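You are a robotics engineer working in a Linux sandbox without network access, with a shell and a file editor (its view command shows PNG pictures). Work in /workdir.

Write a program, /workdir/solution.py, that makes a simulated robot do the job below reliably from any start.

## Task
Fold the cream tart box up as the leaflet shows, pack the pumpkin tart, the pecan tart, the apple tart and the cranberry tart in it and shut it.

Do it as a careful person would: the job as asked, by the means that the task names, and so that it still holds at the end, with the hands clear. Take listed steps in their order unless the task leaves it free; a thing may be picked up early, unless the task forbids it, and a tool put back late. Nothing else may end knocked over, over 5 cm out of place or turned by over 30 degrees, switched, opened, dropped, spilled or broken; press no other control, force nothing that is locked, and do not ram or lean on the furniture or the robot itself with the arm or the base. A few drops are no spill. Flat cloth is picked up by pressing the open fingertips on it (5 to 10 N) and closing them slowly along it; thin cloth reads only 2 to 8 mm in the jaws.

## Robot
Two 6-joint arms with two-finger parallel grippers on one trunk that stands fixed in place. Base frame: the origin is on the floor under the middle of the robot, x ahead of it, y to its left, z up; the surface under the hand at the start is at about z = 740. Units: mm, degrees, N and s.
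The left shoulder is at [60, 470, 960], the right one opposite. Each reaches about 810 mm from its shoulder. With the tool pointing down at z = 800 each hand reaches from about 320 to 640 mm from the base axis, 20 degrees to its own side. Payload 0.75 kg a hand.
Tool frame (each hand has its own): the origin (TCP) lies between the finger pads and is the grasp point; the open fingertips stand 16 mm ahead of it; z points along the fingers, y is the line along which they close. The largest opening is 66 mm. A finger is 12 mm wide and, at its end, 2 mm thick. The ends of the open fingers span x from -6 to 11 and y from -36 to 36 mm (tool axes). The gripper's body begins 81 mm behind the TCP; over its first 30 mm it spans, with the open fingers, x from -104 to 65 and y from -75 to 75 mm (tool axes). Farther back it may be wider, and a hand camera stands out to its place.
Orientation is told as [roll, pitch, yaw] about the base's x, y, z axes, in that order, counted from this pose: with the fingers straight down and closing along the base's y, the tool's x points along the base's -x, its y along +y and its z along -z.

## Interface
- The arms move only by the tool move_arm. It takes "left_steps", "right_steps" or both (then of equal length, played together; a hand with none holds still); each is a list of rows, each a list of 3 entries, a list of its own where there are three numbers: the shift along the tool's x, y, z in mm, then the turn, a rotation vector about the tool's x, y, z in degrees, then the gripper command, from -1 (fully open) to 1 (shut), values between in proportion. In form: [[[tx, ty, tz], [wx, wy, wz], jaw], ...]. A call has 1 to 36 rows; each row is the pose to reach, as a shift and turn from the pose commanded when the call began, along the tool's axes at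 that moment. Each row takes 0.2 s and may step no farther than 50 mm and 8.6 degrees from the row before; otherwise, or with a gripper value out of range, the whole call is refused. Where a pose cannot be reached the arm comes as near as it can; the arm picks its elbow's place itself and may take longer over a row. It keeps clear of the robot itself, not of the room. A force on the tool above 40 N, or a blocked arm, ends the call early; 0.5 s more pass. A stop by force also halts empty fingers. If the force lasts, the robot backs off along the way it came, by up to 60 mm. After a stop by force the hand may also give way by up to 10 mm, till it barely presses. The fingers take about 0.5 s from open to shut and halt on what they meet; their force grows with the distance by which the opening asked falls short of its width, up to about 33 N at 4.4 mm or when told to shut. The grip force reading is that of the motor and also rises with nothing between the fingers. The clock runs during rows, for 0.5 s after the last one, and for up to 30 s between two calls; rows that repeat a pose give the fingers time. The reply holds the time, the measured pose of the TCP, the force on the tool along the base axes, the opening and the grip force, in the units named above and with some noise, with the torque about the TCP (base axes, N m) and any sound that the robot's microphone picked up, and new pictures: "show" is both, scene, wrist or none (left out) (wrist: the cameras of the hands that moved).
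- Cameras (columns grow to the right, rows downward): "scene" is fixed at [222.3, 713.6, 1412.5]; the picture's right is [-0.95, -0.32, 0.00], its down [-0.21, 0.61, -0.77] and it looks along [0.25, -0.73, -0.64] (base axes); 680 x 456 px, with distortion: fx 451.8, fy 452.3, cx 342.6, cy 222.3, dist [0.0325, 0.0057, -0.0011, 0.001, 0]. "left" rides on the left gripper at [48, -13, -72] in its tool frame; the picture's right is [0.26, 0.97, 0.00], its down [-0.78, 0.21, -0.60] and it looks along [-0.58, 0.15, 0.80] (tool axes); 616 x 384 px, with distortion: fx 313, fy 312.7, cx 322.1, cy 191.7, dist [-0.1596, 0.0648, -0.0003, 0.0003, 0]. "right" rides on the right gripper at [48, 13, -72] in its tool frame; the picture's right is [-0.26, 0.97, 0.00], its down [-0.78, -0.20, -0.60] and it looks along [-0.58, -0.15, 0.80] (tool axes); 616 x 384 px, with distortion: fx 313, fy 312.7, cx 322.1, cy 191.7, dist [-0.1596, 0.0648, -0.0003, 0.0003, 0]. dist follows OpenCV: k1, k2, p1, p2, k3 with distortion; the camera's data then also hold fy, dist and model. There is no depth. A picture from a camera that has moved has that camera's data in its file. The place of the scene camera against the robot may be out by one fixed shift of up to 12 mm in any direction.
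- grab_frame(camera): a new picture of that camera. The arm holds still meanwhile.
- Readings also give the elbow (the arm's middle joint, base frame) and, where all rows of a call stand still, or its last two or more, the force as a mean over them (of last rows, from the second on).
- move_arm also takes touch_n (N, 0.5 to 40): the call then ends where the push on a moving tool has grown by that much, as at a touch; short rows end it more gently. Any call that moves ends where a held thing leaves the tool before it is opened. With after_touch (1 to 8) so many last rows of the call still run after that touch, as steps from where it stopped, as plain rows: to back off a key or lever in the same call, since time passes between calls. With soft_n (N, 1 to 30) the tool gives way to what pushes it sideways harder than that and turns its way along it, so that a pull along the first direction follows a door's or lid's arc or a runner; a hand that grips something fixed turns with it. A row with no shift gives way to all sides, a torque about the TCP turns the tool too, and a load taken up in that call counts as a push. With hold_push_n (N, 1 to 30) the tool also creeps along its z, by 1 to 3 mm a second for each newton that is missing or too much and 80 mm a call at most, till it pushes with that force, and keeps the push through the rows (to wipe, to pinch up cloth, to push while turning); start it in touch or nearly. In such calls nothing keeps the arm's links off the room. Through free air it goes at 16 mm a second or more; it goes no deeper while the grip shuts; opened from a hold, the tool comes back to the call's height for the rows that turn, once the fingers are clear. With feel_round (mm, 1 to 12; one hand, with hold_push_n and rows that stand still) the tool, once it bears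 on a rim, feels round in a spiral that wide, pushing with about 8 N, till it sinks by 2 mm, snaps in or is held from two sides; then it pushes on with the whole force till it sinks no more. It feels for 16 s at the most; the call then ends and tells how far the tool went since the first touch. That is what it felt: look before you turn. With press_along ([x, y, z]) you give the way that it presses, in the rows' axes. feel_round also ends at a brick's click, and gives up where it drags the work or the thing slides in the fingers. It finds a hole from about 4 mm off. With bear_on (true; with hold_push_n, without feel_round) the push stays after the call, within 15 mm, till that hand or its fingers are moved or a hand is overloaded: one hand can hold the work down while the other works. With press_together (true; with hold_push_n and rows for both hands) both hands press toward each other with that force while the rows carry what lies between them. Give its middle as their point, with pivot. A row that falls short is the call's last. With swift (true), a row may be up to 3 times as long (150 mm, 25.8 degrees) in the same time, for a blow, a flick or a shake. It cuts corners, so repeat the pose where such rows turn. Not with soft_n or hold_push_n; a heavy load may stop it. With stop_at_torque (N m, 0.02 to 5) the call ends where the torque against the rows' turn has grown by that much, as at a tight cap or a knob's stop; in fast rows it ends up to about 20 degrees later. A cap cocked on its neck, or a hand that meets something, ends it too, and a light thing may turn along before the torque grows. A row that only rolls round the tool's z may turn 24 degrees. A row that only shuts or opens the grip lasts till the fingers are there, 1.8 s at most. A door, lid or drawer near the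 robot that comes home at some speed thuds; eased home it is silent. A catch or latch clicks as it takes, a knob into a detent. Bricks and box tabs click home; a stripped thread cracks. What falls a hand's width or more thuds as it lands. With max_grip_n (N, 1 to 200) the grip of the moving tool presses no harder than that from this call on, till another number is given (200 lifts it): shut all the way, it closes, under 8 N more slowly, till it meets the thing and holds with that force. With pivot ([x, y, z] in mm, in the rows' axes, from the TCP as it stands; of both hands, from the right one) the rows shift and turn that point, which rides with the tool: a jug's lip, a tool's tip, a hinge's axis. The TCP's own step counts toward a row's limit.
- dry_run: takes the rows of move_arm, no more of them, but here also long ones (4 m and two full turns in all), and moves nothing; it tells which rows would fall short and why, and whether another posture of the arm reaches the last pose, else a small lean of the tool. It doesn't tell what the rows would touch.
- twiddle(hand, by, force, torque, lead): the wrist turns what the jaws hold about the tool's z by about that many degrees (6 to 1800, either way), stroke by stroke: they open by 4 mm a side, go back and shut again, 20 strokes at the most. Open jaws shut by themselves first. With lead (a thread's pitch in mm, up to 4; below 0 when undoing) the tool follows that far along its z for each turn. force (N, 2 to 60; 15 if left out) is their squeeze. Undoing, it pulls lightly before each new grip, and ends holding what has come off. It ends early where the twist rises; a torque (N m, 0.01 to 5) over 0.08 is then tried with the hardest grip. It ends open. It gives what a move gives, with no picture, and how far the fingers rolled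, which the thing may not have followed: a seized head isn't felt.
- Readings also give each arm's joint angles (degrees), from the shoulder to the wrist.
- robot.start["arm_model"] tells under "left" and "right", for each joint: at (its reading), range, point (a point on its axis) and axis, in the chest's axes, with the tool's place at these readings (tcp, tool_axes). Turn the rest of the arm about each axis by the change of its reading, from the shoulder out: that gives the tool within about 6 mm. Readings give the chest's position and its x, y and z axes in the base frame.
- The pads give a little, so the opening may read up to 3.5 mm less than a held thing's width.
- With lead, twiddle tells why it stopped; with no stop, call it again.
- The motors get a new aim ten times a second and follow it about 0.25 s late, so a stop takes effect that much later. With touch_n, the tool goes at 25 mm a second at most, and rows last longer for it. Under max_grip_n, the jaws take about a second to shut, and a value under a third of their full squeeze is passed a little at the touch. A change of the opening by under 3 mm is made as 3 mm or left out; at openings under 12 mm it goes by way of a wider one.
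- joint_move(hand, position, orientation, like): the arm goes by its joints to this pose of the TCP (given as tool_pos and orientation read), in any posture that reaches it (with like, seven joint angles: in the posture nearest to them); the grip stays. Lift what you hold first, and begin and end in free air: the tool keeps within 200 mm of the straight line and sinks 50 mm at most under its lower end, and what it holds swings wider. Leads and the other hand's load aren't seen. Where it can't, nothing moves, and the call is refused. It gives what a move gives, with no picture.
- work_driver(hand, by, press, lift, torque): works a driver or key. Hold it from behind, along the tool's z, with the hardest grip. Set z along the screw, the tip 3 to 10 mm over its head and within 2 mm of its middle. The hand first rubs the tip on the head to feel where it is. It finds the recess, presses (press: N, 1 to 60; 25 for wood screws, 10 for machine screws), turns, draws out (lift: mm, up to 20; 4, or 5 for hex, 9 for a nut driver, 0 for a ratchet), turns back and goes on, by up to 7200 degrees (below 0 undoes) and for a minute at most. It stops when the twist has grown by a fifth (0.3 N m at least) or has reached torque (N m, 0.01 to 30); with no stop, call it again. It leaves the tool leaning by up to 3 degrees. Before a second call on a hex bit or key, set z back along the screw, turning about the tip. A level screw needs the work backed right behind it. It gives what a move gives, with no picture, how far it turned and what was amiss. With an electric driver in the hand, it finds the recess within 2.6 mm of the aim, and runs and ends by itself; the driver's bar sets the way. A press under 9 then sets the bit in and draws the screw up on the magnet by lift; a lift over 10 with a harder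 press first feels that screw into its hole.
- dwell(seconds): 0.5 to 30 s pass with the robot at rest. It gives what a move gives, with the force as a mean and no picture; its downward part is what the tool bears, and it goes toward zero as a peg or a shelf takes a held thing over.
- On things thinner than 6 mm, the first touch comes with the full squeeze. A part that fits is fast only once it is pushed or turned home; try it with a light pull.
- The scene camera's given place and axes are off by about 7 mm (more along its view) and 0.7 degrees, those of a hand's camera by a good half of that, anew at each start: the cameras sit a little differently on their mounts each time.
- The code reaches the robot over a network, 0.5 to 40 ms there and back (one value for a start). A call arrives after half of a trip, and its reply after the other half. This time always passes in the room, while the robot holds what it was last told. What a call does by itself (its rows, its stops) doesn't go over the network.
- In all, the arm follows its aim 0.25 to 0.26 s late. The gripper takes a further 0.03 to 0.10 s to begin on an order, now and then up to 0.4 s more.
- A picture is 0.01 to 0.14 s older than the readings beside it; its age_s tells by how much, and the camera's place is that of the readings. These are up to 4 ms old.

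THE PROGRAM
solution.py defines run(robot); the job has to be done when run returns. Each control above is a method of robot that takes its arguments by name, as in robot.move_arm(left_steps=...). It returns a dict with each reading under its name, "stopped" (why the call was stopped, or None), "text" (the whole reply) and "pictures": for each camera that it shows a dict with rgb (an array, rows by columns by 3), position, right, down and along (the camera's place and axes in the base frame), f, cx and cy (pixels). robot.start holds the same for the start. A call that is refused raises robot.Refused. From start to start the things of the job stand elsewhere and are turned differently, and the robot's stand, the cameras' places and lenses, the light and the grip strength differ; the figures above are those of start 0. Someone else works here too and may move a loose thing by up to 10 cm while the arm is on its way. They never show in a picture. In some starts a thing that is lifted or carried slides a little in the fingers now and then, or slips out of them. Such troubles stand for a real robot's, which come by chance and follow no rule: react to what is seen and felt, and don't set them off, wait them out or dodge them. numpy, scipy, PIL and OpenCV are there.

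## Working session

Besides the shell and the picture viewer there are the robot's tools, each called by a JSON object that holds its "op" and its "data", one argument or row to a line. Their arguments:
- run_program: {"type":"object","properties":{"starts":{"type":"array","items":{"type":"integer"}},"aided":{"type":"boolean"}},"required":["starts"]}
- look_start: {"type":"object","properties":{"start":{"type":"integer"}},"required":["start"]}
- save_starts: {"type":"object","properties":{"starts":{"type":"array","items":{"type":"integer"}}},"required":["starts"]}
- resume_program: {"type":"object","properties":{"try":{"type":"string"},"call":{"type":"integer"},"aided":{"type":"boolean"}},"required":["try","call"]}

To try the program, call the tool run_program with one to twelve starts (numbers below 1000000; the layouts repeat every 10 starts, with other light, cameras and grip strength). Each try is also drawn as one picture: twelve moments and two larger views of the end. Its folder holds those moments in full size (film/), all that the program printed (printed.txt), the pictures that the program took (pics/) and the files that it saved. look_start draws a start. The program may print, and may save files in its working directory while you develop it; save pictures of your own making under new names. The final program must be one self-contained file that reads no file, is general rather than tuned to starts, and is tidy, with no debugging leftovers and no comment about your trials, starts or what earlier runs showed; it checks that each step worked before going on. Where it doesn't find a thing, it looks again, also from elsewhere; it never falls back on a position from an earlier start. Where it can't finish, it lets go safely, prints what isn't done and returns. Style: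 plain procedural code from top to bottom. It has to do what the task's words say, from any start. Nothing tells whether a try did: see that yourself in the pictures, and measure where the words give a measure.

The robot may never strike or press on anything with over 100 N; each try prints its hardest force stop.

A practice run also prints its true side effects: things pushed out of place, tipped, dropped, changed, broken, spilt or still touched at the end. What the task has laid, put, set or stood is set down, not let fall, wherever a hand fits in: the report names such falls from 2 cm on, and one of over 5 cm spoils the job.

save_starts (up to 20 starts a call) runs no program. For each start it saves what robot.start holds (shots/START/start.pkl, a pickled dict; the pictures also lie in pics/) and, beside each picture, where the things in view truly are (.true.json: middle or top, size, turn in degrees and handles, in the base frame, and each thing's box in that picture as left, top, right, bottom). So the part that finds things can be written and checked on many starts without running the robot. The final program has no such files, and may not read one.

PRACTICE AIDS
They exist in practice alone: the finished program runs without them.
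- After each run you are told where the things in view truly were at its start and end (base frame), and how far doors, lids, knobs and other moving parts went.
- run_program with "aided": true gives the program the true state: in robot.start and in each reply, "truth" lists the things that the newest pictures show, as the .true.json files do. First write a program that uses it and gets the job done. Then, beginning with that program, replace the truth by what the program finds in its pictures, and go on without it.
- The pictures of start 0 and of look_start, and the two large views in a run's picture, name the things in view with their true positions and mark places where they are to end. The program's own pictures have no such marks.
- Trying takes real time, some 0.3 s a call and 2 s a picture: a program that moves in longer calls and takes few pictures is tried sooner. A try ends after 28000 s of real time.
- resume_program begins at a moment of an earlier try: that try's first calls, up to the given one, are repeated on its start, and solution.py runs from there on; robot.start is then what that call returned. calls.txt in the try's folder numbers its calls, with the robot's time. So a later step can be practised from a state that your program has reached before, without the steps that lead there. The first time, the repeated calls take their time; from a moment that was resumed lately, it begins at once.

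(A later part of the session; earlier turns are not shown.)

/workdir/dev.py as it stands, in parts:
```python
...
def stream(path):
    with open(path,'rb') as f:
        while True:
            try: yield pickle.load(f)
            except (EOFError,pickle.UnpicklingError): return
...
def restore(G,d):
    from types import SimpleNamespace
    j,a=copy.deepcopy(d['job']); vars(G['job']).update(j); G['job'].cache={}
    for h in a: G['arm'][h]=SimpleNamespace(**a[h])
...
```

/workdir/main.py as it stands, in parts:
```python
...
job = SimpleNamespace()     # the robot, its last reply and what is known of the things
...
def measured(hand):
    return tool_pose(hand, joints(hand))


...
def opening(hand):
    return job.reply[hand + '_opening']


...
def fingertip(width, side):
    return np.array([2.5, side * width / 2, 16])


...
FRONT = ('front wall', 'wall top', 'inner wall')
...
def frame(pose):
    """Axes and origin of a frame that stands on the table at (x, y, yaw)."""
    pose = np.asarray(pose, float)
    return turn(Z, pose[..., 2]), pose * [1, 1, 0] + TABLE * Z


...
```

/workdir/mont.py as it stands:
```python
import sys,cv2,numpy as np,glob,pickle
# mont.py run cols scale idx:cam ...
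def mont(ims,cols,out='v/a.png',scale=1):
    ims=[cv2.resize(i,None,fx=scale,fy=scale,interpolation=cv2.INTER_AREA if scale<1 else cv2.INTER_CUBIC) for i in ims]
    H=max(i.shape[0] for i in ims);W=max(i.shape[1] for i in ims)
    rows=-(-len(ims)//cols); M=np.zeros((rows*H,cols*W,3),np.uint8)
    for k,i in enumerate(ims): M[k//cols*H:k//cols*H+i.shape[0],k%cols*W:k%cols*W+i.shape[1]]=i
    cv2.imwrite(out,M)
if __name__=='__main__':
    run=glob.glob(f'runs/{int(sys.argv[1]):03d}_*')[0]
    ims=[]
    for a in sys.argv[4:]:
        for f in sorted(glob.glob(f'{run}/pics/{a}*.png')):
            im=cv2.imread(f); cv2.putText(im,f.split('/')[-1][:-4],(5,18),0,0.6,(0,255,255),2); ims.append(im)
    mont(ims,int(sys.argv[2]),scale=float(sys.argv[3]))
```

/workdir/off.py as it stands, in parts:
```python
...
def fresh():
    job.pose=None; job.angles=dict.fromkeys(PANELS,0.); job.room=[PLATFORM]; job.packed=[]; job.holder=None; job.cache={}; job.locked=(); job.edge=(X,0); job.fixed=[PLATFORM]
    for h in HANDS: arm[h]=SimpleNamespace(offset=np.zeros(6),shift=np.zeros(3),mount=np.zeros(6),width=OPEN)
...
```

```bash
cd /workdir; cat s.sh; for s in 58 43 48; do echo == $s; awk '/^9 /,/^11 /' runs/089_start$s/out.txt | cut -c1-170 | head -60; done
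```

```text
#!/bin/bash
# s.sh run from_step : compact log
for r in /workdir/runs/$1*; do echo "== $(basename $r)"; awk -v f=${2:-0} '/^[0-9]+ /{k=$1; line=$0; if(k>=f) print; next} (k>=f && !/^   hand|OVERRIDE/) || /Trying|GIVING|FAILED|Trace|Error|Backing/{ if(k<f && line){print line; line=""}; print}' $r/out.txt | cut -c1-${3:-150}; done
== 58
9 fold the front wall n 531 t 853
   carry [332.1 186.6   0.5] [360. 100.  18.] n 531
   look 2 [363.  100.2  17.5] err [ 0.8 -0.1 -1. ]  n 551
   hand right cost 0.0 clear 18 posture 0 n 551
      hold [-0.4  1.5  1. ] WT 72 IW 40 LFE 78 n 567
   look 4 [362.9 100.3  17.9] err [ 0.7  0.  -0.6] FW 26/26 WT 50/39 IW 12/25! LS 83/83 LFE 93/78! LBE 86/89 RFE 90/90 n 588
10 roll the inner wall in and lock it n 588 t 956
   carry [362.9 100.3  17.9] [380.  75.   6.] n 588
      l tips [ 1 34] [ 1 35] want [ 0 34] [ 0 33] F [0 1] [0 0] box [-0. -1.  1.] FW 26 WT 39 IW 25 LS 83 RS 90 LFE 78 RFE 90 594
   look 4 [382.3  72.9   5.9] err [-0.1 -0.5 -0.6] IW 12/25! LFE 92/78! n 615
   hand right cost 0.0 clear 14 posture 0 n 615
      r tips [-138    7] [-74  23] want [-136    8] [-72  24] F [1 3] [-2 19] box [2. 1. 0.] FW 26 WT 39 IW 25 LS 83 RS 89 LFE 78 RFE 90 626
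      r tips [-126    7] [-62  23] want [-124    8] [-60  24] F [-3  1] [-2 18] box [2. 1. 0.] FW 26 WT 39 IW 25 LS 83 RS 89 LFE 78 RFE 90 628
      r tips [-112   26] [-51  51] want [-113   28] [-51  53] F [ 3 -2] [ 0 19] box [2. 1. 0.] FW 47 WT 39 IW 25 LS 83 RS 89 LFE 80 RFE 90 630
      r tips [-99  36] [-43  71] want [-98  39] [-43  75] F [ 3 -3] [ 0 19] box [2. 1. 0.] FW 64 WT 39 IW 25 LS 83 RS 89 LFE 85 RFE 90 632
      r tips [-84  42] [-36  87] want [-84  42] [-36  88] F [-1 -2] [-1 20] box [2. 1. 0.] FW 87 WT 39 IW 25 LS 83 RS 89 LFE 89 RFE 90 634
      r tips [-83  41] [-48  75] want [-84  42] [-49  75] F [-2  2] [-1 19] box [2. 1. 0.] FW 88 WT 39 IW 24 LS 83 RS 89 LFE 94 RFE 91 636
      r tips [-83  40] [-53  66] want [-85  41] [-55  66] F [-3  2] [ 0 19] box [2. 1. 0.] FW 88 WT 46 IW 26 LS 83 RS 89 LFE 94 RFE 90 638
      r tips [-83  38] [-51  59] want [-85  37] [-53  58] F [-3  2] [ 0 19] box [2. 1. 0.] FW 88 WT 56 IW 31 LS 83 RS 89 LFE 94 RFE 90 640
      r tips [-82  38] [-48  54] want [-85  34] [-51  51] F [-3  6] [-1 18] box [2. 1. 0.] FW 90 WT 53 IW 42 LS 83 RS 89 LFE 96 RFE 90 642
      r tips [-83  33] [-48  46] want [-85  28] [-50  42] F [-4  9] [-1 18] box [2. 1. 0.] FW 90 WT 45 IW 67 LS 83 RS 89 LFE 94 RFE 90 644
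      r tips [-84  29] [-50  38] want [-85  24] [-51  33] F [0 9] [-1 18] box [2. 1. 0.] FW 89 WT 43 IW 85 LS 84 RS 89 LFE 91 RFE 90 646
      r tips [-83  26] [-54  30] want [-85  21] [-56  25] F [1 1] [-5 17] box [2. 1. 0.] FW 88 WT 48 IW 95 LS 85 RS 89 LFE 89 RFE 90 649
      r tips [-82  22] [-60  23] want [-85  18] [-64  19] F [ 2 10] [-2 20] box [1. 2. 0.] FW 89 WT 52 IW 105 LS 86 RS 89 LFE 89 RFE 90 651
      rolled [0.6 1.6 0.3] FW 89 IW 105 n 652
      clicks 0 n 681
   look 2 [378.2  71.1   6.5] err [-0.2 -1.3 -0. ] FW 54/52 WT 37/40 IW 72/71 LS 88/88 n 694
   hand right cost 2.0 clear 18 posture 0 n 694
      r tips [-123   31] [-58  47] want [-122   31] [-58  47] F [0 1] [ 0 20] box [ 1. -0. -0.] FW 52 WT 40 IW 71 LS 88 RS 89 LFE 88 RFE 90 705
      r tips [-112   29] [-48  45] want [-110   31] [-46  47] F [-2  1] [ 1 20] box [ 1. -0. -0.] FW 52 WT 40 IW 71 LS 88 RS 89 LFE 88 RFE 90 707
      r tips [-98  37] [-37  61] want [-100   38] [-39  62] F [ 3 -3] [ 2 21] box [ 1. -0. -0.] FW 66 WT 40 IW 71 LS 88 RS 89 LFE 88 RFE 90 709
      r tips [-90  40] [-34  76] want [-92  41] [-37  77] F [ 2 -4] [ 1 21] box [ 1. -0. -0.] FW 78 WT 40 IW 71 LS 88 RS 89 LFE 88 RFE 90 711
      r tips [-82  42] [-35  88] want [-84  42] [-37  88] F [ 0 -2] [ 1 19] box [ 1. -0. -0.] FW 90 WT 40 IW 71 LS 88 RS 89 LFE 90 RFE 90 713
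      r tips [-84  41] [-49  75] want [-84  42] [-50  75] F [-2  2] [ 2 21] box [ 1.  1. -0.] FW 89 WT 40 IW 71 LS 88 RS 89 LFE 93 RFE 91 715
      r tips [-87  28] [-53  41] want [-85  29] [-50  42] F [-4  2] [ 0 19] box [ 1.  1. -0.] FW 81 WT 45 IW 83 LS 89 RS 89 LFE 89 RFE 89 717
      r tips [-88  23] [-54  32] want [-85  25] [-51  34] F [-3  1] [ 1 19] box [ 1.  1. -0.] FW 85 WT 49 IW 92 LS 89 RS 89 LFE 89 RFE 89 719
      r tips [-87  21] [-57  25] want [-85  21] [-56  25] F [-2  2] [ 1 20] box [ 1.  1. -0.] FW 87 WT 53 IW 99 LS 89 RS 89 LFE 89 RFE 89 721
      r tips [-85  18] [-64  19] want [-85  18] [-64  19] F [-3  3] [ 1 20] box [ 1.  1. -0.] FW 89 WT 59 IW 107 LS 89 RS 89 LFE 90 RFE 90 723
      rolled [ 0.7  1.1 -0. ] FW 89 WT 59 IW 107 n 724
      clicks 0 n 753
   look 2 [377.5  69.6   5.9] err [ 0.1 -0.7 -0.6]  n 766
   hand right cost 0.0 clear 18 posture 0 n 766
      r tips [-122   30] [-58  46] want [-122   31] [-58  47] F [0 2] [ 0 20] box [1. 1. 1.] FW 52 WT 40 IW 71 LS 89 RS 90 LFE 89 RFE 89 777
      r tips [-113   30] [-49  46] want [-110   31] [-46  47] F [-4  0] [ 0 19] box [1. 1. 1.] FW 52 WT 40 IW 71 LS 89 RS 90 LFE 89 RFE 89 779
      r tips [-100   37] [-39  62] want [-100   38] [-39  62] F [ 3 -2] [ 2 21] box [1. 1. 1.] FW 65 WT 40 IW 71 LS 89 RS 90 LFE 89 RFE 89 781
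      r tips [-91  40] [-36  76] want [-92  41] [-36  77] F [ 2 -3] [ 2 20] box [1. 1. 1.] FW 77 WT 40 IW 71 LS 89 RS 90 LFE 89 RFE 89 783
      r tips [-83  42] [-35  88] want [-84  42] [-36  88] F [ 1 -4] [ 1 21] box [1. 1. 1.] FW 89 WT 40 IW 71 LS 89 RS 90 LFE 90 RFE 90 785
      r tips [-82  44] [-48  77] want [-84  42] [-49  75] F [-2  2] [ 1 21] box [1. 1. 1.] FW 90 WT 40 IW 71 LS 89 RS 89 LFE 93 RFE 91 787
      r tips [-87  29] [-52  42] want [-85  28] [-50  42] F [0 4] [ 0 20] box [1. 1. 1.] FW 80 WT 44 IW 81 LS 90 RS 90 LFE 91 RFE 91 789
      r tips [-86  25] [-53  34] want [-85  24] [-51  33] F [1 1] [ 6 27] box [2. 1. 1.] FW 84 WT 43 IW 93 LS 90 RS 90 LFE 89 RFE 89 792
      r tips [-89  17] [-60  21] want [-85  21] [-56  25] F [-4  2] [ 5 26] box [2. 1. 1.] FW 88 WT 56 IW 103 LS 90 RS 90 LFE 90 RFE 90 794
      r tips [-87  15] [-65  16] want [-85  18] [-64  19] F [-2  2] [ 4 26] box [2. 1. 1.] FW 89 WT 60 IW 109 LS 90 RS 90 LFE 90 RFE 90 796
      rolled [1.5 1.5 0.6] FW 89 WT 60 IW 109 n 797
      clicks 0 n 826
   look 4 [379.3  66.8   5.4] err [ 0.9 -1.6 -0.1] FW 69/52! WT 49/40 IW -21/71! LFE 92/89 n 846
   hand right cost 0.0 clear 18 posture 0 n 846
Trying to roll the inner wall in and lock it: the box is not where it was.
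   look 2 [378.1  67.8   5.3] err [-0.3 -0.5 -0.2] FW 54/52 WT 40/40 IW 70/71 LBE 84/86 n 869
GIVING UP too many tries
calls 874 robot s 1337.3 real s 2439 cpu 214 14:36:27
== 43
9 fold the front wall n 349 t 585
   hand right cost 2.0 clear 18 posture 0 n 349
      hold [ 1.4 -0.4  0.7] FW 8 WT 97 IW 34 LS 83 n 364
   look 2 [362.3 135.6 -18.1] err [-0.4  0.6 -0.8] FW 34/33 WT 60/55 IW 15/22 LS 82/83 n 378
10 roll the inner wall in and lock it n 378 t 638
   carry [362.3 135.6 -18.1] [360. -25.   6.] n 378
      l tips [34 31] [34 36] want [35 35] [35 31] F [0 1] [2 0] box [ 1. -2.  1.] FW 33 WT 55 IW 22 LS 83 RS 80 LFE 84 RFE 87 385
   look 2 [360.8 -25.2   5.7] err [-0.8 -0.1  0. ]  n 399
   hand right cost 0.0 clear 18 posture 0 n 399
      r tips [-133   15] [-69  31] want [-133   15] [-69  31] F [0 2] [-2 17] box [-0.  1.  1.] FW 32 WT 55 IW 22 LS 83 RS 80 LFE 84 RFE 87 411
      r tips [-122   16] [-58  32] want [-121   15] [-57  31] F [-1  0] [-3 17] box [-0.  1.  1.] FW 32 WT 55 IW 22 LS 83 RS 80 LFE 84 RFE 87 413
      r tips [-108   31] [-47  55] want [-109   31] [-48  56] F [ 2 -4] [-2 18] box [-0.  1.  1.] FW 54 WT 55 IW 22 LS 83 RS 80 LFE 84 RFE 87 415
      r tips [-96  39] [-40  74] want [-96  39] [-41  75] F [ 2 -5] [-3 18] box [-0.  1.  1.] FW 70 WT 55 IW 22 LS 83 RS 80 LFE 86 RFE 87 417
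      r tips [-83  42] [-35  88] want [-84  42] [-36  88] F [-4  2] [-1 18] box [-0.  1.  1.] FW 89 WT 52 IW 22 LS 83 RS 81 LFE 94 RFE 98 419
      r tips [-82  42] [-47  76] want [-84  42] [-49  75] F [-2  2] [ 0 19] box [-0.  1.  1.] FW 90 WT 51 IW 22 LS 83 RS 82 LFE 96 RFE 97 421
      r tips [-84  40] [-54  66] want [-85  41] [-55  66] F [-4  2] [-2 18] box [-0.  1.  1.] FW 87 WT 53 IW 22 LS 83 RS 82 LFE 91 RFE 92 423
      r tips [-84  36] [-51  58] want [-85  37] [-53  58] F [-3  3] [-2 18] box [-0.  1.  1.] FW 87 WT 58 IW 32 LS 83 RS 83 LFE 93 RFE 93 425
      r tips [-82  38] [-49  54] want [-85  34] [-51  51] F [-3  7] [-2 17] box [-0.  1.  1.] FW 90 WT 55 IW 40 LS 83 RS 84 LFE 95 RFE 95 427
      r tips [-83  33] [-48  46] want [-85  28] [-50  42] F [-2  9] [-3 18] box [-0.  1.  1.] FW 91 WT 47 IW 64 LS 84 RS 84 LFE 95 RFE 95 429
      r tips [-83  28] [-49  37] want [-85  24] [-51  33] F [-1  9] [-2 18] box [-0.  1.  1.] FW 90 WT 44 IW 83 LS 84 RS 84 LFE 92 RFE 92 431
      r tips [-83  28] [-54  32] want [-85  21] [-56  25] F [ 0 13] [-2 17] box [-0.  1.  1.] FW 88 WT 45 IW 94 LS 85 RS 85 LFE 89 RFE 89 433
      r tips [-83  25] [-60  26] want [-85  18] [-64  19] F [ 2 12] [-3 17] box [-0.  1.  1.] FW 89 WT 51 IW 104 LS 86 RS 86 LFE 90 RFE 90 435
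      rolled [-0.5  0.5  0.9] FW 89 WT 51 IW 104 LFE 90 RS 86 n 436
      clicks 0 n 465
   look 4 [357.  -24.    6.2] err [-0.6  1.2 -0.4] FW 90/90 WT 84/74 IW 95/105 LS 89/88 LFE 96/90! RS 88/89 RFE 81/90! n 485
   hand right cost 4.0 clear 18 posture 0 n 485
      r tips [-94  41] [-30  57] want [-95  42] [-31  58] F [1 1] [ 1 24] box [ 1. -0.  0.] FW 90 WT 75 IW 104 LS 92 RS 89 LFE 90 RFE 90 497
      r tips [-83  42] [-19  57] want [-83  42] [-19  58] F [-2  2] [ 1 24] box [ 1. -0.  0.] FW 90 WT 75 IW 104 LS 92 RS 89 LFE 90 RFE 90 499
      r tips [-83  41] [-22  66] want [-84  42] [-23  67] F [ 2 -4] [ 2 25] box [ 1. -0.  0.] FW 90 WT 75 IW 104 LS 92 RS 89 LFE 90 RFE 90 501
      r tips [-83  42] [-28  77] want [-85  42] [-29  78] F [ 0 -2] [ 2 24] box [ 1. -0.  0.] FW 90 WT 75 IW 104 LS 92 RS 89 LFE 90 RFE 90 503
      r tips [-84  42] [-36  88] want [-85  42] [-38  88] F [-1 -3] [ 2 24] box [ 1. -0.  0.] FW 90 WT 75 IW 104 LS 92 RS 89 LFE 90 RFE 90 505
      r tips [-83  43] [-48  77] want [-85  42] [-51  75] F [-2  2] [-1 21] box [ 1. -0.  0.] FW 90 WT 75 IW 104 LS 92 RS 89 LFE 90 RFE 90 507
      r tips [-87  16] [-67  16] want [-84  18] [-63  19] F [-3  1] [ 2 24] box [ 1. -0.  0.] FW 90 WT 75 IW 104 LS 92 RS 89 LFE 90 RFE 90 509
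      rolled [ 0.9 -0.3  0.4] WT 75 IW 104 LFE 90 RFE 90 n 510
      clicks 2 n 518
   look 4 [357.4 -24.9   5.8] err [-0.2  1.3 -0.8] WT 93/80! IW 86/99! LS 91/92 LFE 95/90! LBE 87/80! RFE 91/90 n 538
11 lift the lid flap n 538 t 856
== 48
9 fold the front wall n 466 t 764
   hand right cost 2.0 clear 18 posture 1 n 466
      hold [-0.   2.3 -0.6] WT 90 IW 34 LS 88 LFE 82 RS 88 RFE 82 n 482
   look 2 [330.4 188.1  20. ] err [ 0.4 -0.3  0.5] FW 30/27 WT 44/51 IW 27/22 LS 87/88 LFE 84/82 RS 87/88 RFE 82/82 n 497
10 roll the inner wall in and lock it n 497 t 826
   carry [330.4 188.1  20. ] [360.  75.   6.] n 497
      l tips [ 1 34] [ 1 33] want [ 0 34] [ 0 33] F [0 2] [0 0] box [-0. -0. -1.] FW 27 WT 51 IW 22 LS 88 RS 88 LFE 82 RFE 82 503
   look 2 [360.8  75.2   5.8] err [ 0.9 -0.9  0.4]  n 516
   hand right cost 0.0 clear 18 posture 0 n 516
      r tips [-136   11] [-72  27] want [-134   11] [-70  27] F [0 2] [-3 18] box [-1.  1. -0.] FW 27 WT 51 IW 22 LS 88 RS 87 LFE 82 RFE 82 527
      r tips [-125   11] [-61  27] want [-122   11] [-58  27] F [-4  2] [-3 17] box [-1.  1. -0.] FW 27 WT 51 IW 22 LS 88 RS 87 LFE 82 RFE 82 529
      r tips [-112   29] [-51  53] want [-111   29] [-50  54] F [ 5 -3] [-2 18] box [-1.  1. -0.] FW 49 WT 51 IW 22 LS 86 RS 86 LFE 84 RFE 84 531
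      r tips [-99  37] [-43  73] want [-97  39] [-42  75] F [ 3 -4] [-2 19] box [-1.  1. -0.] FW 67 WT 51 IW 22 LS 86 RS 86 LFE 87 RFE 87 533
      r tips [-84  43] [-37  88] want [-84  42] [-36  88] F [0 0] [-1 19] box [-1.  1. -0.] FW 88 WT 51 IW 22 LS 86 RS 86 LFE 89 RFE 89 535
      r tips [-84  42] [-49  76] want [-84  42] [-49  75] F [-1  1] [ 0 18] box [-1.  2. -0.] FW 90 WT 50 IW 22 LS 86 RS 86 LFE 91 RFE 91 537
      r tips [-85  40] [-55  66] want [-85  41] [-55  66] F [-4  2] [-2 19] box [-1.  2. -0.] FW 88 WT 51 IW 22 LS 86 RS 86 LFE 89 RFE 89 539
      r tips [-86  38] [-53  60] want [-85  37] [-53  58] F [-4  2] [-2 20] box [-1.  2. -0.] FW 86 WT 64 IW 24 LS 86 RS 86 LFE 89 RFE 89 541
      r tips [-86  35] [-53  52] want [-85  34] [-51  51] F [-3  3] [-3 18] box [-1.  2. -0.] FW 86 WT 74 IW 29 LS 87 RS 87 LFE 90 RFE 90 543
      r tips [-88  31] [-53  44] want [-85  28] [-50  42] F [-3  4] [-3 17] box [-1.  2. -0.] FW 87 WT 81 IW 37 LS 88 RS 88 LFE 90 RFE 90 545
      r tips [-88  25] [-55  34] want [-85  24] [-51  33] F [-2  6] [-2 17] box [-1.  2. -0.] FW 88 WT 85 IW 50 LS 88 RS 88 LFE 90 RFE 89 547
      r tips [-88  22] [-59  26] want [-85  21] [-56  25] F [-2  5] [-3 19] box [-1.  2. -0.] FW 88 WT 83 IW 68 LS 89 RS 88 LFE 90 RFE 89 549
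      r tips [-87  19] [-65  19] want [-85  18] [-64  19] F [-1  3] [-2 18] box [-1.  2. -0.] FW 89 WT 85 IW 79 LS 89 RS 88 LFE 90 RFE 90 551
      rolled [-1.2  2.3 -0.3] FW 89 WT 85 IW 79 LFE 90 RFE 90 n 552
      clicks 0 n 581
   look 3 [359.7  75.9   5.2] err [1.9 0.8 0.7] FW 89/90 WT 84/77 IW 105/102 LFE 100/90! LBE 93/92 RFE 100/90! n 597
   hand right cost 0.0 clear 18 posture 0 n 597
      r tips [-97  42] [-33  58] want [-96  42] [-31  58] F [1 1] [-1 19] box [-2. -0. -1.] FW 90 WT 77 IW 102 LS 89 RS 89 LFE 90 RFE 90 608
      r tips [-85  42] [-21  58] want [-84  42] [-19  58] F [-5  0] [-1 18] box [-2. -0. -1.] FW 90 WT 77 IW 102 LS 89 RS 89 LFE 90 RFE 90 610
      r tips [-83  41] [-22  66] want [-84  42] [-22  67] F [ 4 -1] [ 0 18] box [-2. -0. -1.] FW 90 WT 77 IW 102 LS 89 RS 89 LFE 90 RFE 90 612
      r tips [-83  41] [-28  77] want [-84  42] [-28  78] F [ 2 -2] [ 1 19] box [-2. -0. -1.] FW 90 WT 77 IW 102 LS 89 RS 89 LFE 90 RFE 90 614
      r tips [-83  42] [-35  87] want [-84  42] [-36  88] F [ 1 -3] [ 0 20] box [-2. -0. -1.] FW 90 WT 77 IW 102 LS 89 RS 89 LFE 90 RFE 90 616
      r tips [-83  44] [-48  78] want [-84  42] [-49  75] F [-1  2] [ 0 21] box [-1. -0. -1.] FW 90 WT 77 IW 102 LS 89 RS 89 LFE 90 RFE 90 618
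      r tips [-89  15] [-69  15] want [-85  18] [-64  19] F [-4  1] [-1 20] box [-1. -0. -1.] FW 90 WT 77 IW 102 LS 89 RS 89 LFE 90 RFE 90 620
      rolled [-0.6 -0.1 -0.6] WT 77 LFE 90 RFE 90 n 621
      clicks 0 n 650
   look 4 [354.8  73.8   4.6] err [ 0.9 -0.3  0.1] WT 89/77 IW 90/102! LFE 92/90 RFE 91/90 n 670
   hand right cost 0.0 clear 18 posture 0 n 670
      r tips [-96  41] [-33  57] want [-95  42] [-31  58] F [0 1] [-1 18] box [-1.  0. -0.] FW 90 WT 77 IW 102 LS 89 RS 89 LFE 90 RFE 90 681
      r tips [-84  42] [-20  57] want [-83  42] [-19  58] F [-4  0] [ 0 18] box [-1.  0. -0.] FW 90 WT 77 IW 102 LS 89 RS 89 LFE 90 RFE 90 683
      r tips [-84  40] [-23  65] want [-83  42] [-22  67] F [ 4 -3] [ 1 20] box [-1.  0. -0.] FW 90 WT 77 IW 102 LS 89 RS 89 LFE 90 RFE 90 685
      r tips [-84  41] [-28  76] want [-84  42] [-28  78] F [ 3 -3] [ 1 20] box [-1.  0. -0.] FW 90 WT 77 IW 102 LS 89 RS 89 LFE 90 RFE 90 687
      r tips [-83  41] [-36  87] want [-84  42] [-36  88] F [ 1 -4] [ 0 20] box [-1.  0. -0.] FW 90 WT 77 IW 102 LS 89 RS 89 LFE 90 RFE 90 689
      r tips [-83  43] [-49  77] want [-84  42] [-49  75] F [-2  1] [ 0 21] box [-1.  0. -0.] FW 90 WT 77 IW 102 LS 89 RS 89 LFE 90 RFE 90 691
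      r tips [-90  15] [-69  16] want [-85  18] [-64  19] F [-5  0] [ 1 20] box [-1.  0. -0.] FW 90 WT 77 IW 102 LS 89 RS 89 LFE 90 RFE 90 693
      rolled [-1.   0.3 -0.2] WT 77 IW 102 n 694
      clicks 0 n 723
   look 2 [351.5  73.1   4.3] err [ 1.6 -0.1  0.8] WT 71/77 IW 120/102! LFE 94/90! RFE 83/90! n 736
   hand right cost 2.0 clear 18 posture 0 n 736
      r tips [-93  41] [-29  57] want [-96  42] [-32  58] F [0 1] [ 2 23] box [-3. -3. -1.] FW 90 WT 77 IW 102 LS 89 RS 89 LFE 90 RFE 90 747
      r tips [-84  42] [-20  57] want [-84  42] [-20  58] F [-6  2] [ 2 22] box [-3. -3. -1.] FW 90 WT 77 IW 102 LS 89 RS 89 LFE 90 RFE 90 749
      r tips [-84  40] [-22  64] want [-84  42] [-23  67] F [ 3 -3] [ 3 23] box [-3. -3. -1.] FW 90 WT 77 IW 102 LS 89 RS 89 LFE 90 RFE 90 751
      r tips [-83  40] [-27  76] want [-84  42] [-29  78] F [-1 -2] [ 3 24] box [-3. -3. -1.] FW 90 WT 77 IW 102 LS 89 RS 89 LFE 90 RFE 90 753
      r tips [-83  41] [-35  86] want [-84  42] [-37  88] F [ 0 -3] [ 1 23] box [-3. -3. -1.] FW 90 WT 77 IW 102 LS 89 RS 89 LFE 90 RFE 90 755
      r tips [-85  42] [-50  75] want [-84  42] [-50  75] F [-2  2] [ 2 23] box [-3. -2. -1.] FW 90 WT 77 IW 102 LS 89 RS 89 LFE 90 RFE 90 757
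      r tips [-88  15] [-67  16] want [-85  18] [-64  19] F [-5  1] [ 2 23] box [-2. -2. -1.] FW 90 WT 77 IW 102 LS 89 RS 89 LFE 90 RFE 90 759
      rolled [-1.5 -1.8 -0.8] WT 77 IW 102 LFE 90 RFE 90 n 760
      clicks 0 n 789
   look 2 [350.9  71.7   3.6] err [2.1 0.5 0.1] WT 78/77 IW 102/102 LFE 94/90! RFE 90/90 n 802
GIVING UP too many tries
calls 807 robot s 1244.4 real s 2372 cpu 176 14:36:28
```

```bash
cd /workdir; ls runs/089_start48 | head; grep -n -i "click" runs/089_start48/* 2>/dev/null | cut -c1-200 | head; grep -n -i -B2 -A8 "click" src/a_arm.py; cat dev.py | head -80
```

```text
calls.txt
film
film.png
log.pkl
marks.pkl
out.txt
pics
printed.txt
solution.py
surveyed.pkl
runs/089_start48/out.txt:73:      clicks 0 n 581
runs/089_start48/out.txt:84:      clicks 0 n 650
runs/089_start48/out.txt:95:      clicks 0 n 723
runs/089_start48/out.txt:106:      clicks 0 n 789
runs/089_start48/solution.py:197:    job.clicks += sum(line.count('click') for line in reply['text'].lower().split('\n') if 'heard' in line)
runs/089_start48/solution.py:1572:    """With the doubled wall in the jaws, rock it about the outer fingertip until the tabs click into the floor."""
runs/089_start48/solution.py:1584:        if job.clicks >= TABS:
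runs/089_start48/solution.py:2198:    if step.act is roll_front and job.clicks >= TABS and job.angles['front wall'] > 83:
runs/089_start48/solution.py:2234:    vars(job).update(robot=robot, reply=robot.start, clicks=0, looks=0, holder=None, locked=(),
runs/089_start48/solution.py:2339:    c=job.clicks; r=_lock(hand); print('      clicks',job.clicks-c,'n',job.robot.n); return r
195-def keep(reply):
196-    job.reply = reply
197:    job.clicks += sum(line.count('click') for line in reply['text'].lower().split('\n') if 'heard' in line)
198-    return reply
199-
200-
201-def wait(seconds):
202-    keep(job.robot.dwell(seconds=seconds))
203-
204-
205-def opening(hand):
# development wrapper: logs all calls; not part of the final program
import sys, pickle, copy, time, traceback, numpy as np
np.set_printoptions(suppress=True,precision=1,linewidth=170)
class Proxy:
    def __init__(s,robot,G,n=0):
        s.r=robot; s.G=G; s.start=robot.start; s.Refused=robot.Refused; s.n=n; s.tag=''; s.things={}; s.fresh=set()
        s.f=open('log.pkl','wb'); s.note(robot.start,'start',{}); s.t0=time.time()
    def note(s,r,name,kw):
        if r.get('truth'):
            s.fresh={t['name'] for t in r['truth']}
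            for t in r['truth']: s.things[t['name']]=t
        job=s.G['job']; d=dict(n=s.n,call=name,kw=kw,tag=s.tag,r=r)
        if r.get('pictures'): d['job']=s.snap(); d['things']=copy.deepcopy(s.things)
        pickle.dump(d,s.f); s.f.flush()
    def snap(s,full=False):
        return copy.deepcopy(({k:v for k,v in vars(s.G['job']).items() if k not in ('robot','reply','cache')+(() if full else ('first_views',))},{h:vars(a) for h,a in s.G['arm'].items()}))
    def mark(s,name):
        d=dict(n=s.n,call='mark',tag=name,job=s.snap(name=='surveyed'),things=copy.deepcopy(s.things),r={}); pickle.dump(d,s.f); s.f.flush()
        if name.startswith('step'):
            with open('marks.pkl','ab') as f: pickle.dump(dict(d,key=key(s.G['job'].reply)),f)
        if name=='surveyed': pickle.dump(d,open('surveyed.pkl','wb'))
    def __getattr__(s,name):
        def call(**kw):
            r=getattr(s.r,name)(**kw); s.n+=1; s.note(r,name,kw); return r
        return call
def load(run):
    import glob
    if isinstance(run,int): run=glob.glob(f'/workdir/runs/{run:03d}_*')[0]
    out=[]
    with open(run+'/log.pkl','rb') as f:
        while True:
            try: out.append(pickle.load(f))
            except EOFError: return out
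def key(r): return np.r_[r['time_s']/10,r['left_tool_pos'],r['right_tool_pos'],r['left_orientation'],r['right_orientation']]
def stream(path):
    with open(path,'rb') as f:
        while True:
            try: yield pickle.load(f)
            except (EOFError,pickle.UnpicklingError): return
def find_mark(start):
    import glob
    best=(1e9,None,None)
    for p in sorted(glob.glob('/workdir/runs/*/marks.pkl'))[::-1]:
        for d in stream(p):
            e=np.abs(d['key']-key(start)).max()
            if e<best[0]: best=(e,d,p)
        if best[0]<0.25: break
    print('resumed',best[2],best[1]['tag'],best[1]['n'],'off %.2f'%best[0])
    return best[1],pickle.load(open(best[2].replace('marks','surveyed'),'rb'))
def restore(G,d):
    from types import SimpleNamespace
    j,a=copy.deepcopy(d['job']); vars(G['job']).update(j); G['job'].cache={}
    for h in a: G['arm'][h]=SimpleNamespace(**a[h])
def guarded(f,G):
    def run(robot):
        sys.stdout=open('out.txt','w',buffering=1)
        t=time.time(); c=time.process_time(); P=Proxy(robot,G)
        try: f(P)
        except Exception: traceback.print_exc(file=sys.stdout)
        print('calls',P.n,'robot s',G['job'].reply['time_s'],'real s %.0f cpu %.0f'%(time.time()-t,time.process_time()-c),time.strftime('%H:%M:%S',time.gmtime(t)))
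    return run
```

```bash
cd /workdir; cat > t40.py <<'E'
import sys,glob,dev
for run in sys.argv[1:]:
  for r in sorted(glob.glob(f'runs/{run}*')):
    print('==',r)
    for d in dev.stream(r+'/log.pkl'):
        t=d['r'].get('text','') if d['r'] else ''
        for l in t.split('\n'):
            if 'heard' in l.lower() or 'click' in l.lower() or 'thud' in l.lower(): print(d['n'],d['tag'],d['call'],l[:150])
E
python t40.py 089; cat runs/089_start48/printed.txt | tail -30
```

```text
== runs/089_start40
463 s10 move_arm heard: click, click
== runs/089_start41
501 s10 move_arm heard: click, click
== runs/089_start42
554 s10 move_arm heard: click, click
== runs/089_start43
516 s10 move_arm heard: click, click
== runs/089_start44
511 s10 move_arm heard: click, click
== runs/089_start45
610 s10 move_arm heard: click, click
== runs/089_start46
544 s10 move_arm heard: click, click
== runs/089_start47
502 s10 move_arm heard: click, click
== runs/089_start48
== runs/089_start49
== runs/089_start56
514 s10 move_arm heard: click, click
== runs/089_start58
```

```bash
cd /workdir; cat c.py; python c.py 089_start48 552 581 | cut -c1-200; python c.py 089_start40 452 465 | cut -c1-200
```

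```text
import dev,numpy as np,sys,glob
# c.py run a b : list calls
L=dev.load(glob.glob(f'runs/{sys.argv[1]}*')[0]); a,b=int(sys.argv[2]),int(sys.argv[3]); f=lambda v:' '.join('%.0f'%x for x in v)
for d in L:
    if not a<=d['n']<=b or d['call']=='mark': continue
    r=d['r']; kw=d['kw']; h=kw.get('hand') or ('left' if 'left_steps' in kw else 'right' if 'right_steps' in kw else None)
    if h: print(d['n'],d['call'][:5],h[0],len(kw.get(h+'_steps',[])),'p',f(r[h+'_tool_pos']),'o',f(r[h+'_orientation']),'F',f(r[h+'_force']),'w %.1f'%r[h+'_opening'],r['stopped'] or '',*[l for l in r['text'].split('\n') if 'heard' in l.lower()])
    elif d['call']=='grab_frame':
        T={t['name']:t for t in r.get('truth') or []}; bx=T.get('cream tart box'); print(d['n'],'photo',kw['camera'],bx and (f(bx['centre']),bx['yaw']))
552 photo scene ('359 77 741', 6.0)
553 move_ r 3 p 369 -3 774 o 1 1 7 F -2 -2 5 w 17.0 
554 move_ r 4 p 369 -6 775 o 6 1 7 F 3 4 -2 w 11.5 
555 move_ r 4 p 369 -7 775 o 11 1 8 F 7 10 -6 w 12.2 
556 move_ r 3 p 369 -7 775 o 16 0 7 F 7 10 -5 w 14.4 
557 move_ r 5 p 368 -8 775 o 8 1 7 F -6 -8 3 w 11.2 
558 move_ r 5 p 368 -6 775 o 1 1 7 F -6 -9 3 w 10.2 
559 move_ r 5 p 368 -5 774 o -7 2 7 F -6 -10 3 w 9.0 
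560 move_ r 5 p 368 -7 774 o 1 1 7 F 4 6 -1 w 8.6 
561 move_ r 5 p 368 -8 774 o 8 1 7 F 6 9 -3 w 10.6 
562 move_ r 5 p 367 -7 774 o 1 2 7 F -5 -8 1 w 8.6 
563 move_ r 5 p 367 -8 774 o 8 1 7 F 6 7 -4 w 10.9 
564 move_ r 5 p 367 -7 774 o 1 2 7 F -5 -8 5 w 9.0 
565 move_ r 5 p 367 -8 774 o 8 1 7 F 5 8 -4 w 10.6 
566 move_ r 5 p 367 -7 774 o 1 1 7 F -5 -8 2 w 9.0 
567 move_ r 4 p 367 -8 774 o 6 1 7 F 6 8 -3 w 9.3 
568 move_ r 4 p 367 -8 774 o 11 1 7 F 7 9 -5 w 12.2 
569 move_ r 3 p 367 -8 774 o 15 1 8 F 4 6 -4 w 14.4 
570 move_ r 5 p 367 -8 774 o 8 1 7 F -5 -6 2 w 11.5 
571 move_ r 5 p 367 -7 774 o 1 1 7 F -5 -7 2 w 9.9 
572 move_ r 5 p 368 -5 773 o -7 2 7 F -7 -10 2 w 9.3 
573 move_ r 5 p 368 -7 773 o 1 1 7 F 3 5 -3 w 8.6 
574 move_ r 5 p 368 -8 774 o 8 1 7 F 5 8 -3 w 10.2 
575 move_ r 5 p 368 -7 773 o 1 2 7 F -6 -8 2 w 8.6 
576 move_ r 5 p 368 -8 773 o 8 1 7 F 4 6 -4 w 10.9 
577 move_ r 5 p 367 -7 773 o 1 2 7 F -3 -4 5 w 9.0 
578 move_ r 5 p 367 -8 773 o 8 1 7 F 5 8 -3 w 10.9 
579 move_ r 5 p 367 -7 773 o 1 2 7 F -5 -8 2 w 9.0 
580 move_ r 1 p 367 -7 773 o 1 2 7 F 1 4 -1 w 8.6 
581 move_ r 3 p 368 -7 773 o 1 1 7 F 2 4 -1 w 34.6 
452 photo scene ('372 -49 741', 7.0)
453 move_ r 4 p 380 -128 774 o 1 2 11 F -1 0 -0 w 22.2 stopped in row 4 (right hand): the held thing left the tool; the commanded pose is now the measured one
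454 move_ l 1 p 377 -3 758 o 39 5 -177 F 2 -2 20 w 0.0 
455 photo scene ('372 -48 741', 8.0)
456 photo scene ('372 -48 741', 8.0)
457 move_ r 3 p 382 -133 774 o 0 2 11 F -1 -3 3 w 8.4 
458 move_ r 4 p 382 -134 773 o 5 2 12 F 5 6 -2 w 9.0 
459 move_ r 4 p 381 -133 773 o 10 1 12 F 6 6 -3 w 11.4 
460 move_ r 3 p 380 -132 773 o 14 1 12 F 7 8 -4 w 13.8 
461 move_ r 5 p 381 -134 773 o 7 2 12 F -3 -4 3 w 10.5 
462 move_ r 5 p 382 -133 773 o -0 2 11 F -5 -6 4 w 8.4 
463 move_ r 5 p 382 -132 773 o -8 3 11 F -4 -6 3 w 9.0  heard: click, click
464 move_ r 4 p 382 -134 772 o -0 2 11 F 4 4 -3 w 8.4 
465 move_ r 3 p 382 -134 772 o 0 2 11 F 2 3 -2 w 35.4 
```

```bash
cd /workdir; cat t31.py; python - <<'E'
import dev
for r,n in (('runs/089_start48',597),('runs/089_start40',490)):
    last=None
    for d in dev.stream(r+'/log.pkl'):
        if d.get('things') and d['n']<=n: last=d
    print(r,last['n'])
    for k,t in last['things'].items():
        if 'box' in k and ('wall' in k or k=='cream tart box' or 'tab' in k): print(t)
E
```

```text
from off import *
import sys
# t31.py run a b : fingertips in the true box frame at the end of each call
np.set_printoptions(precision=0,suppress=True,linewidth=200)
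fresh(); L=dev.load(glob.glob(f'runs/{sys.argv[1]}*')[0]); dev.restore(vars(M),[d for d in L if d['tag']=='surveyed'][0]); a,b=int(sys.argv[2]),int(sys.argv[3])
for d in L:
    if 'job' in d: dev.restore(vars(M),d)
    if 'left_tool_pos' in d['r']: job.reply=d['r']
    kw=d.get('kw',{}); h=kw.get('hand') or ('left' if 'left_steps' in kw else 'right' if 'right_steps' in kw else None)
    if a<=d['n']<=b and h:
        Q,t=frame(job.pose); P,R=measured(h); w=opening(h)
        print(d['n'],h[0],len(kw.get(h+'_steps',[])),*sorted([((P+R@fingertip(w,s)-t)@Q) for s in (1,-1)],key=lambda v:v[1]),'F',job.reply[h+'_force']@Q,'w %.1f'%w,'z',np.round(R[:,2]@Q*100),job.reply['stopped'] or '')
runs/089_start48 597
{'name': 'cream tart box', 'centre': [357.0, 75.0, 742.0], 'size': [163.0, 163.0, 3.0], 'yaw': 5.0, 'tilt': 0, 'foot_top_z': [740.0, 743.0]}
{'name': 'cream tart box back wall', 'centre': [348.0, 182.0, 741.0], 'moves': 'turns', 'axis': [1.0, 0.09, 0.0], 'pivot': [350.0, 157.0, 742.0], 'now': -0.0, 'shut_open': [90.0, 0.0]}
{'name': 'cream tart box front wall', 'centre': [365.0, -6.0, 767.0], 'moves': 'turns', 'axis': [-1.0, -0.09, 0.0], 'pivot': [365.0, -6.0, 741.0], 'now': 89.6, 'shut_open': [90.0, 0.0]}
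{'name': 'cream tart box wall top', 'centre': [365.0, -3.0, 793.0], 'moves': 'turns', 'axis': [-1.0, -0.09, 0.0], 'pivot': [365.0, -6.0, 793.0], 'now': 76.9, 'shut_open': [90.0, 0.0]}
{'name': 'cream tart box inner wall', 'centre': [364.0, 1.0, 769.0], 'handles': [[364.0, 1.0, 752.0]], 'moves': 'turns', 'axis': [-1.0, -0.09, 0.0], 'pivot': [364.0, 0.0, 794.0], 'now': 102.1, 'shut_open': [90.0, 0.0]}
runs/089_start40 485
{'name': 'cream tart box', 'centre': [372.0, -48.0, 741.0], 'size': [163.0, 163.0, 3.0], 'yaw': 8.0, 'tilt': 0, 'foot_top_z': [740.0, 743.0]}
{'name': 'cream tart box back wall', 'centre': [357.0, 58.0, 742.0], 'moves': 'turns', 'axis': [0.99, 0.14, 0.0], 'pivot': [361.0, 33.0, 741.0], 'now': 0.1, 'shut_open': [90.0, 0.0]}
{'name': 'cream tart box front wall', 'centre': [383.0, -129.0, 767.0], 'moves': 'turns', 'axis': [-0.99, -0.14, 0.0], 'pivot': [383.0, -129.0, 741.0], 'now': 89.6, 'shut_open': [90.0, 0.0]}
{'name': 'cream tart box wall top', 'centre': [383.0, -126.0, 793.0], 'moves': 'turns', 'axis': [-0.99, -0.14, 0.0], 'pivot': [383.0, -129.0, 793.0], 'now': 76.7, 'shut_open': [90.0, 0.0]}
{'name': 'cream tart box inner wall', 'centre': [382.0, -122.0, 769.0], 'handles': [[382.0, -122.0, 752.0]], 'moves': 'turns', 'axis': [-0.99, -0.14, 0.0], 'pivot': [382.0, -123.0, 794.0], 'now': 102.3, 'shut_open': [90.0, 0.0]}
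```

```bash
cd /workdir; cat > t41.py <<'E'
from off import *
import sys
np.set_printoptions(precision=1,suppress=True,linewidth=200)
fresh()
for pre in sys.argv[1:]:
  for r in sorted(glob.glob(f'runs/{pre}*')):
    first=None; k=0; said=False; last=None; out=[]
    for d in dev.stream(r+'/log.pkl'):
        if d['tag']=='surveyed': dev.restore(vars(M),d)
        if 'job' in d and d['tag'] in('s10','peek','look','step10'): dev.restore(vars(M),d)
        if 'left_tool_pos' in d['r']: job.reply=d['r']
        kw=d.get('kw',{}); h=kw.get('hand') or ('left' if 'left_steps' in kw else 'right' if 'right_steps' in kw else None)
        if d.get('things'): T=d['things']
        if d['tag']=='s10' and h and 'click' in d['r']['text']:
            Q,t=frame(job.pose); P,R=measured(h); w=opening(h)
            print(r[5:],d['n'],h[0],'grip',kw.get('max_grip_n'),*sorted([((P+R@fingertip(w,s)-t)@Q) for s in (1,-1)],key=lambda v:v[1]),'F',np.round(job.reply[h+'_force']@Q),'w %.1f'%w,'z',np.round(R[:,2]@Q*100),'ff',job.reply[h+'_finger_force'],d['r']['text'].count('click'),end=' ')
            said=True
        if d['tag']=='step11':
            print('->',*[T['cream tart box '+n]['now'] for n in FRONT]); break
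    else:
        if said: print()
E
python t41.py 08 2>&1 | tail -50
```

```text
084_start21 514 r grip None [  0.2 -89.2  17. ] [  0.3 -68.5  17.6] F [-4. -3.  1.] w 20.7 z [  -0.    3. -100.] ff 0.1 2 -> 89.5 80.0 99.1
084_start24 457 r grip 30 [  1.1 -81.8  18. ] [  1.  -72.9  17.1] F [-3. -3.  2.] w 9.0 z [ -0. -11. -99.] ff 32.8 2 -> 89.6 75.9 103.0
084_start25 613 r grip 20 [ -4.  -83.8  17.3] [ -4.  -75.3  17.5] F [-3. -8.  3.] w 8.5 z [  -1.    3. -100.] ff 21.0 2 -> 89.5 80.2 98.9
084_start26 596 r grip 30 [ -0.3 -82.8  20.6] [ -0.2 -73.8  19.7] F [-5. -7.  4.] w 9.0 z [ 21. -10. -97.] ff 33.6 2 -> 89.5 80.7 98.4
084_start27 489 r grip 30 [  0.3 -82.1  18.9] [  0.2 -73.   17.9] F [-6. -6.  3.] w 9.1 z [ -0. -11. -99.] ff 25.6 2 -> 89.6 77.9 101.1
087_start20 526 r grip 33 [ -0.4 -83.1  14.2] [ -0.5 -74.7  14.4] F [-4. -2.  3.] w 8.4 z [  -1.    2. -100.] ff 31.1 2 
088_start30 465 r grip 13 [ -2.  -80.9  20.1] [ -2.  -72.1  20.4] F [-7. -6.  3.] w 8.8 z [  -0.    3. -100.] ff 11.5 2 -> 89.5 79.8 99.3
088_start31 469 r grip 30 [ -0.7 -83.1  20.7] [ -0.7 -74.3  19.8] F [-3. -8.  5.] w 8.9 z [-22. -10. -97.] ff 33.5 2 -> 89.5 80.2 98.8
088_start32 459 r grip 30 [ -0.7 -82.9  18. ] [ -0.6 -74.1  17. ] F [-4. -4.  4.] w 8.8 z [ -0. -11. -99.] ff 33.3 2 -> 89.6 78.7 100.3
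088_start33 516 r grip 30 [ -3.4 -81.   13.8] [ -3.7 -71.8  12.8] F [-6. -4.  2.] w 9.2 z [-42. -10. -90.] ff 22.9 2 -> 89.5 79.2 99.8
088_start34 466 r grip 20 [ -3.2 -80.7  20.3] [ -3.2 -71.9  20.7] F [-4. -3.  2.] w 8.8 z [   0.    4. -100.] ff 20.8 2 -> 89.5 79.9 99.2
088_start35 521 r grip 20 [ -2.8 -82.2  21.8] [ -2.9 -73.5  22.1] F [-4. -9.  2.] w 8.7 z [   0.    3. -100.] ff 16.9 2 -> 89.5 80.5 98.5
088_start37 478 r grip 30 [ -2.5 -83.1  17.9] [ -2.6 -73.8  16.8] F [-8. -7.  5.] w 9.4 z [ -1. -11. -99.] ff 23.0 2 -> 89.5 79.5 99.6
088_start39 507 r grip 30 [ -1.7 -82.2  17.2] [ -1.6 -73.3  16.1] F [-6. -5.  3.] w 9.0 z [ 20. -12. -97.] ff 33.1 2 -> 89.6 77.6 101.4
089_start40 463 r grip 30 [ -3.  -80.5  17.3] [ -3.1 -71.6  16.3] F [-5. -5.  3.] w 9.0 z [ -1. -11. -99.] ff 31.9 2 -> 89.6 76.7 102.3
089_start41 501 r grip 30 [ -2.1 -81.9  17.5] [ -2.2 -73.1  16.6] F [-4. -4.  3.] w 8.8 z [ -1. -10. -99.] ff 33.1 2 -> 89.6 77.3 101.7
089_start42 554 r grip 33 [ -0.9 -81.3  16.3] [ -0.9 -73.   16.5] F [-6. -4.  2.] w 8.3 z [-41.   2. -91.] ff 32.9 2 -> 89.5 79.5 99.6
089_start43 516 r grip 33 [ -0.7 -82.2  15.7] [ -0.7 -73.6  15.9] F [-7. -6.  1.] w 8.6 z [-42.   2. -91.] ff 24.3 2 -> 89.5 79.7 99.4
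089_start44 511 r grip 30 [ -1.5 -82.6  19.8] [ -1.5 -73.7  18.8] F [-2. -2. -1.] w 9.0 z [ -0. -11. -99.] ff 32.5 2 -> 89.5 80.1 99.0
089_start45 610 r grip 30 [ -1.7 -83.3  16.7] [ -1.7 -74.3  15.7] F [-7. -8.  2.] w 9.1 z [ -0. -12. -99.] ff 33.4 2 -> 89.6 78.2 100.8
089_start46 544 r grip 30 [ -3.7 -83.6  16.2] [ -3.8 -74.7  15.1] F [-7. -8.  1.] w 9.0 z [ -1. -12. -99.] ff 29.9 2 -> 89.6 77.2 101.8
089_start47 502 r grip 30 [ -2.9 -81.5  19.1] [ -2.9 -72.6  18.2] F [-5. -4.  2.] w 8.9 z [  -0.  -10. -100.] ff 33.2 2 -> 89.6 76.7 102.3
089_start56 514 r grip 33 [ -5.1 -84.1  12.9] [ -5.1 -75.6  13.1] F [-5. -5.  3.] w 8.5 z [  -1.    2. -100.] ff 28.4 2 -> 89.5 79.6 99.5
```

```bash
cd /workdir; python t31.py 089_start48 552 566 | cut -c1-150; python - <<'E'
import dev
for r in ('runs/089_start40','runs/089_start42'):
    prev=None
    for d in dev.stream(r+'/log.pkl'):
        if d.get('things') and d['n']>440 and 'cream tart box wall top' in d['things']:
            a=[d['things']['cream tart box '+n]['now'] for n in ('front wall','wall top','inner wall')]
            if prev is None or max(abs(x-y) for x,y in zip(a,prev))>1: print(r[-2:],d['n'],d['tag'],a); prev=a
E
```

```text
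553 r 3 [ -3. -81.  19.] [ -3. -64.  19.] F [-2. -2.  5.] w 17.0 z [   0.    3. -100.] 
554 r 4 [ -3. -81.  19.] [ -3. -70.  20.] F [ 4.  3. -2.] w 11.5 z [  0.  12. -99.] 
555 r 4 [ -3. -81.  19.] [ -3. -69.  21.] F [ 8.  9. -6.] w 12.2 z [  0.  20. -98.] 
556 r 3 [ -3. -81.  19.] [ -3. -67.  23.] F [ 8. 10. -5.] w 14.4 z [  1.  27. -96.] 
557 r 5 [ -4. -82.  19.] [ -4. -71.  21.] F [-6. -7.  3.] w 11.2 z [ -0.  16. -99.] 
558 r 5 [ -4. -82.  19.] [ -4. -71.  19.] F [-7. -8.  3.] w 10.2 z [  -0.    3. -100.] 
559 r 5 [ -4. -82.  19.] [ -4. -73.  18.] F [-7. -9.  3.] w 9.0 z [ -1. -11. -99.] 
560 r 5 [ -4. -81.  19.] [ -4. -73.  19.] F [ 4.  6. -1.] w 8.6 z [   0.    3. -100.] 
561 r 5 [ -4. -82.  18.] [ -4. -71.  20.] F [ 7.  9. -3.] w 10.6 z [  1.  16. -99.] 
562 r 5 [ -5. -82.  18.] [ -5. -73.  18.] F [-5. -7.  1.] w 8.6 z [  -0.    3. -100.] 
563 r 5 [ -5. -82.  18.] [ -5. -71.  20.] F [ 6.  7. -4.] w 10.9 z [  0.  16. -99.] 
564 r 5 [ -5. -82.  18.] [ -5. -73.  18.] F [-6. -7.  5.] w 9.0 z [  -1.    3. -100.] 
565 r 5 [ -5. -82.  18.] [ -5. -71.  19.] F [ 6.  7. -4.] w 10.6 z [  1.  15. -99.] 
566 r 5 [ -5. -82.  18.] [ -5. -73.  18.] F [-5. -7.  2.] w 9.0 z [  -0.    3. -100.] 
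40 442 peek [91.3, 50.9, 27.1]
40 444 peek [91.4, 45.9, 47.6]
40 446 peek [90.9, 32.7, 80.5]
40 449 peek [88.6, 43.7, 80.8]
40 452 peek [87.7, 52.5, 85.0]
40 455 peek [88.6, 71.3, 90.7]
40 468 look [89.6, 76.7, 102.3]
40 519 s12 [89.6, 78.2, 100.8]
40 526 peek [89.5, 82.2, 96.9]
40 530 look [89.5, 83.9, 95.3]
40 704 s15 [89.5, 85.1, 94.1]
40 710 peek [89.5, 86.2, 93.0]
42 444 s10 [31.8, 56.5, 21.8]
42 455 peek [52.8, 56.4, 21.8]
42 457 peek [69.4, 56.4, 21.8]
42 459 peek [87.7, 52.0, 21.4]
42 461 peek [90.7, 50.9, 21.2]
42 463 peek [90.5, 54.2, 29.0]
42 465 peek [91.1, 51.3, 41.1]
42 467 peek [90.9, 42.8, 65.8]
42 469 peek [90.4, 40.1, 81.3]
42 471 peek [88.3, 40.0, 96.1]
42 473 peek [88.7, 42.3, 103.9]
42 506 look [89.7, 73.6, 105.3]
42 545 peek [90.1, 74.8, 104.2]
42 559 look [89.5, 79.5, 99.6]
42 625 peek [89.5, 82.0, 97.1]
42 793 peek [89.5, 87.3, 93.2]
42 798 look [89.5, 86.2, 93.0]
```

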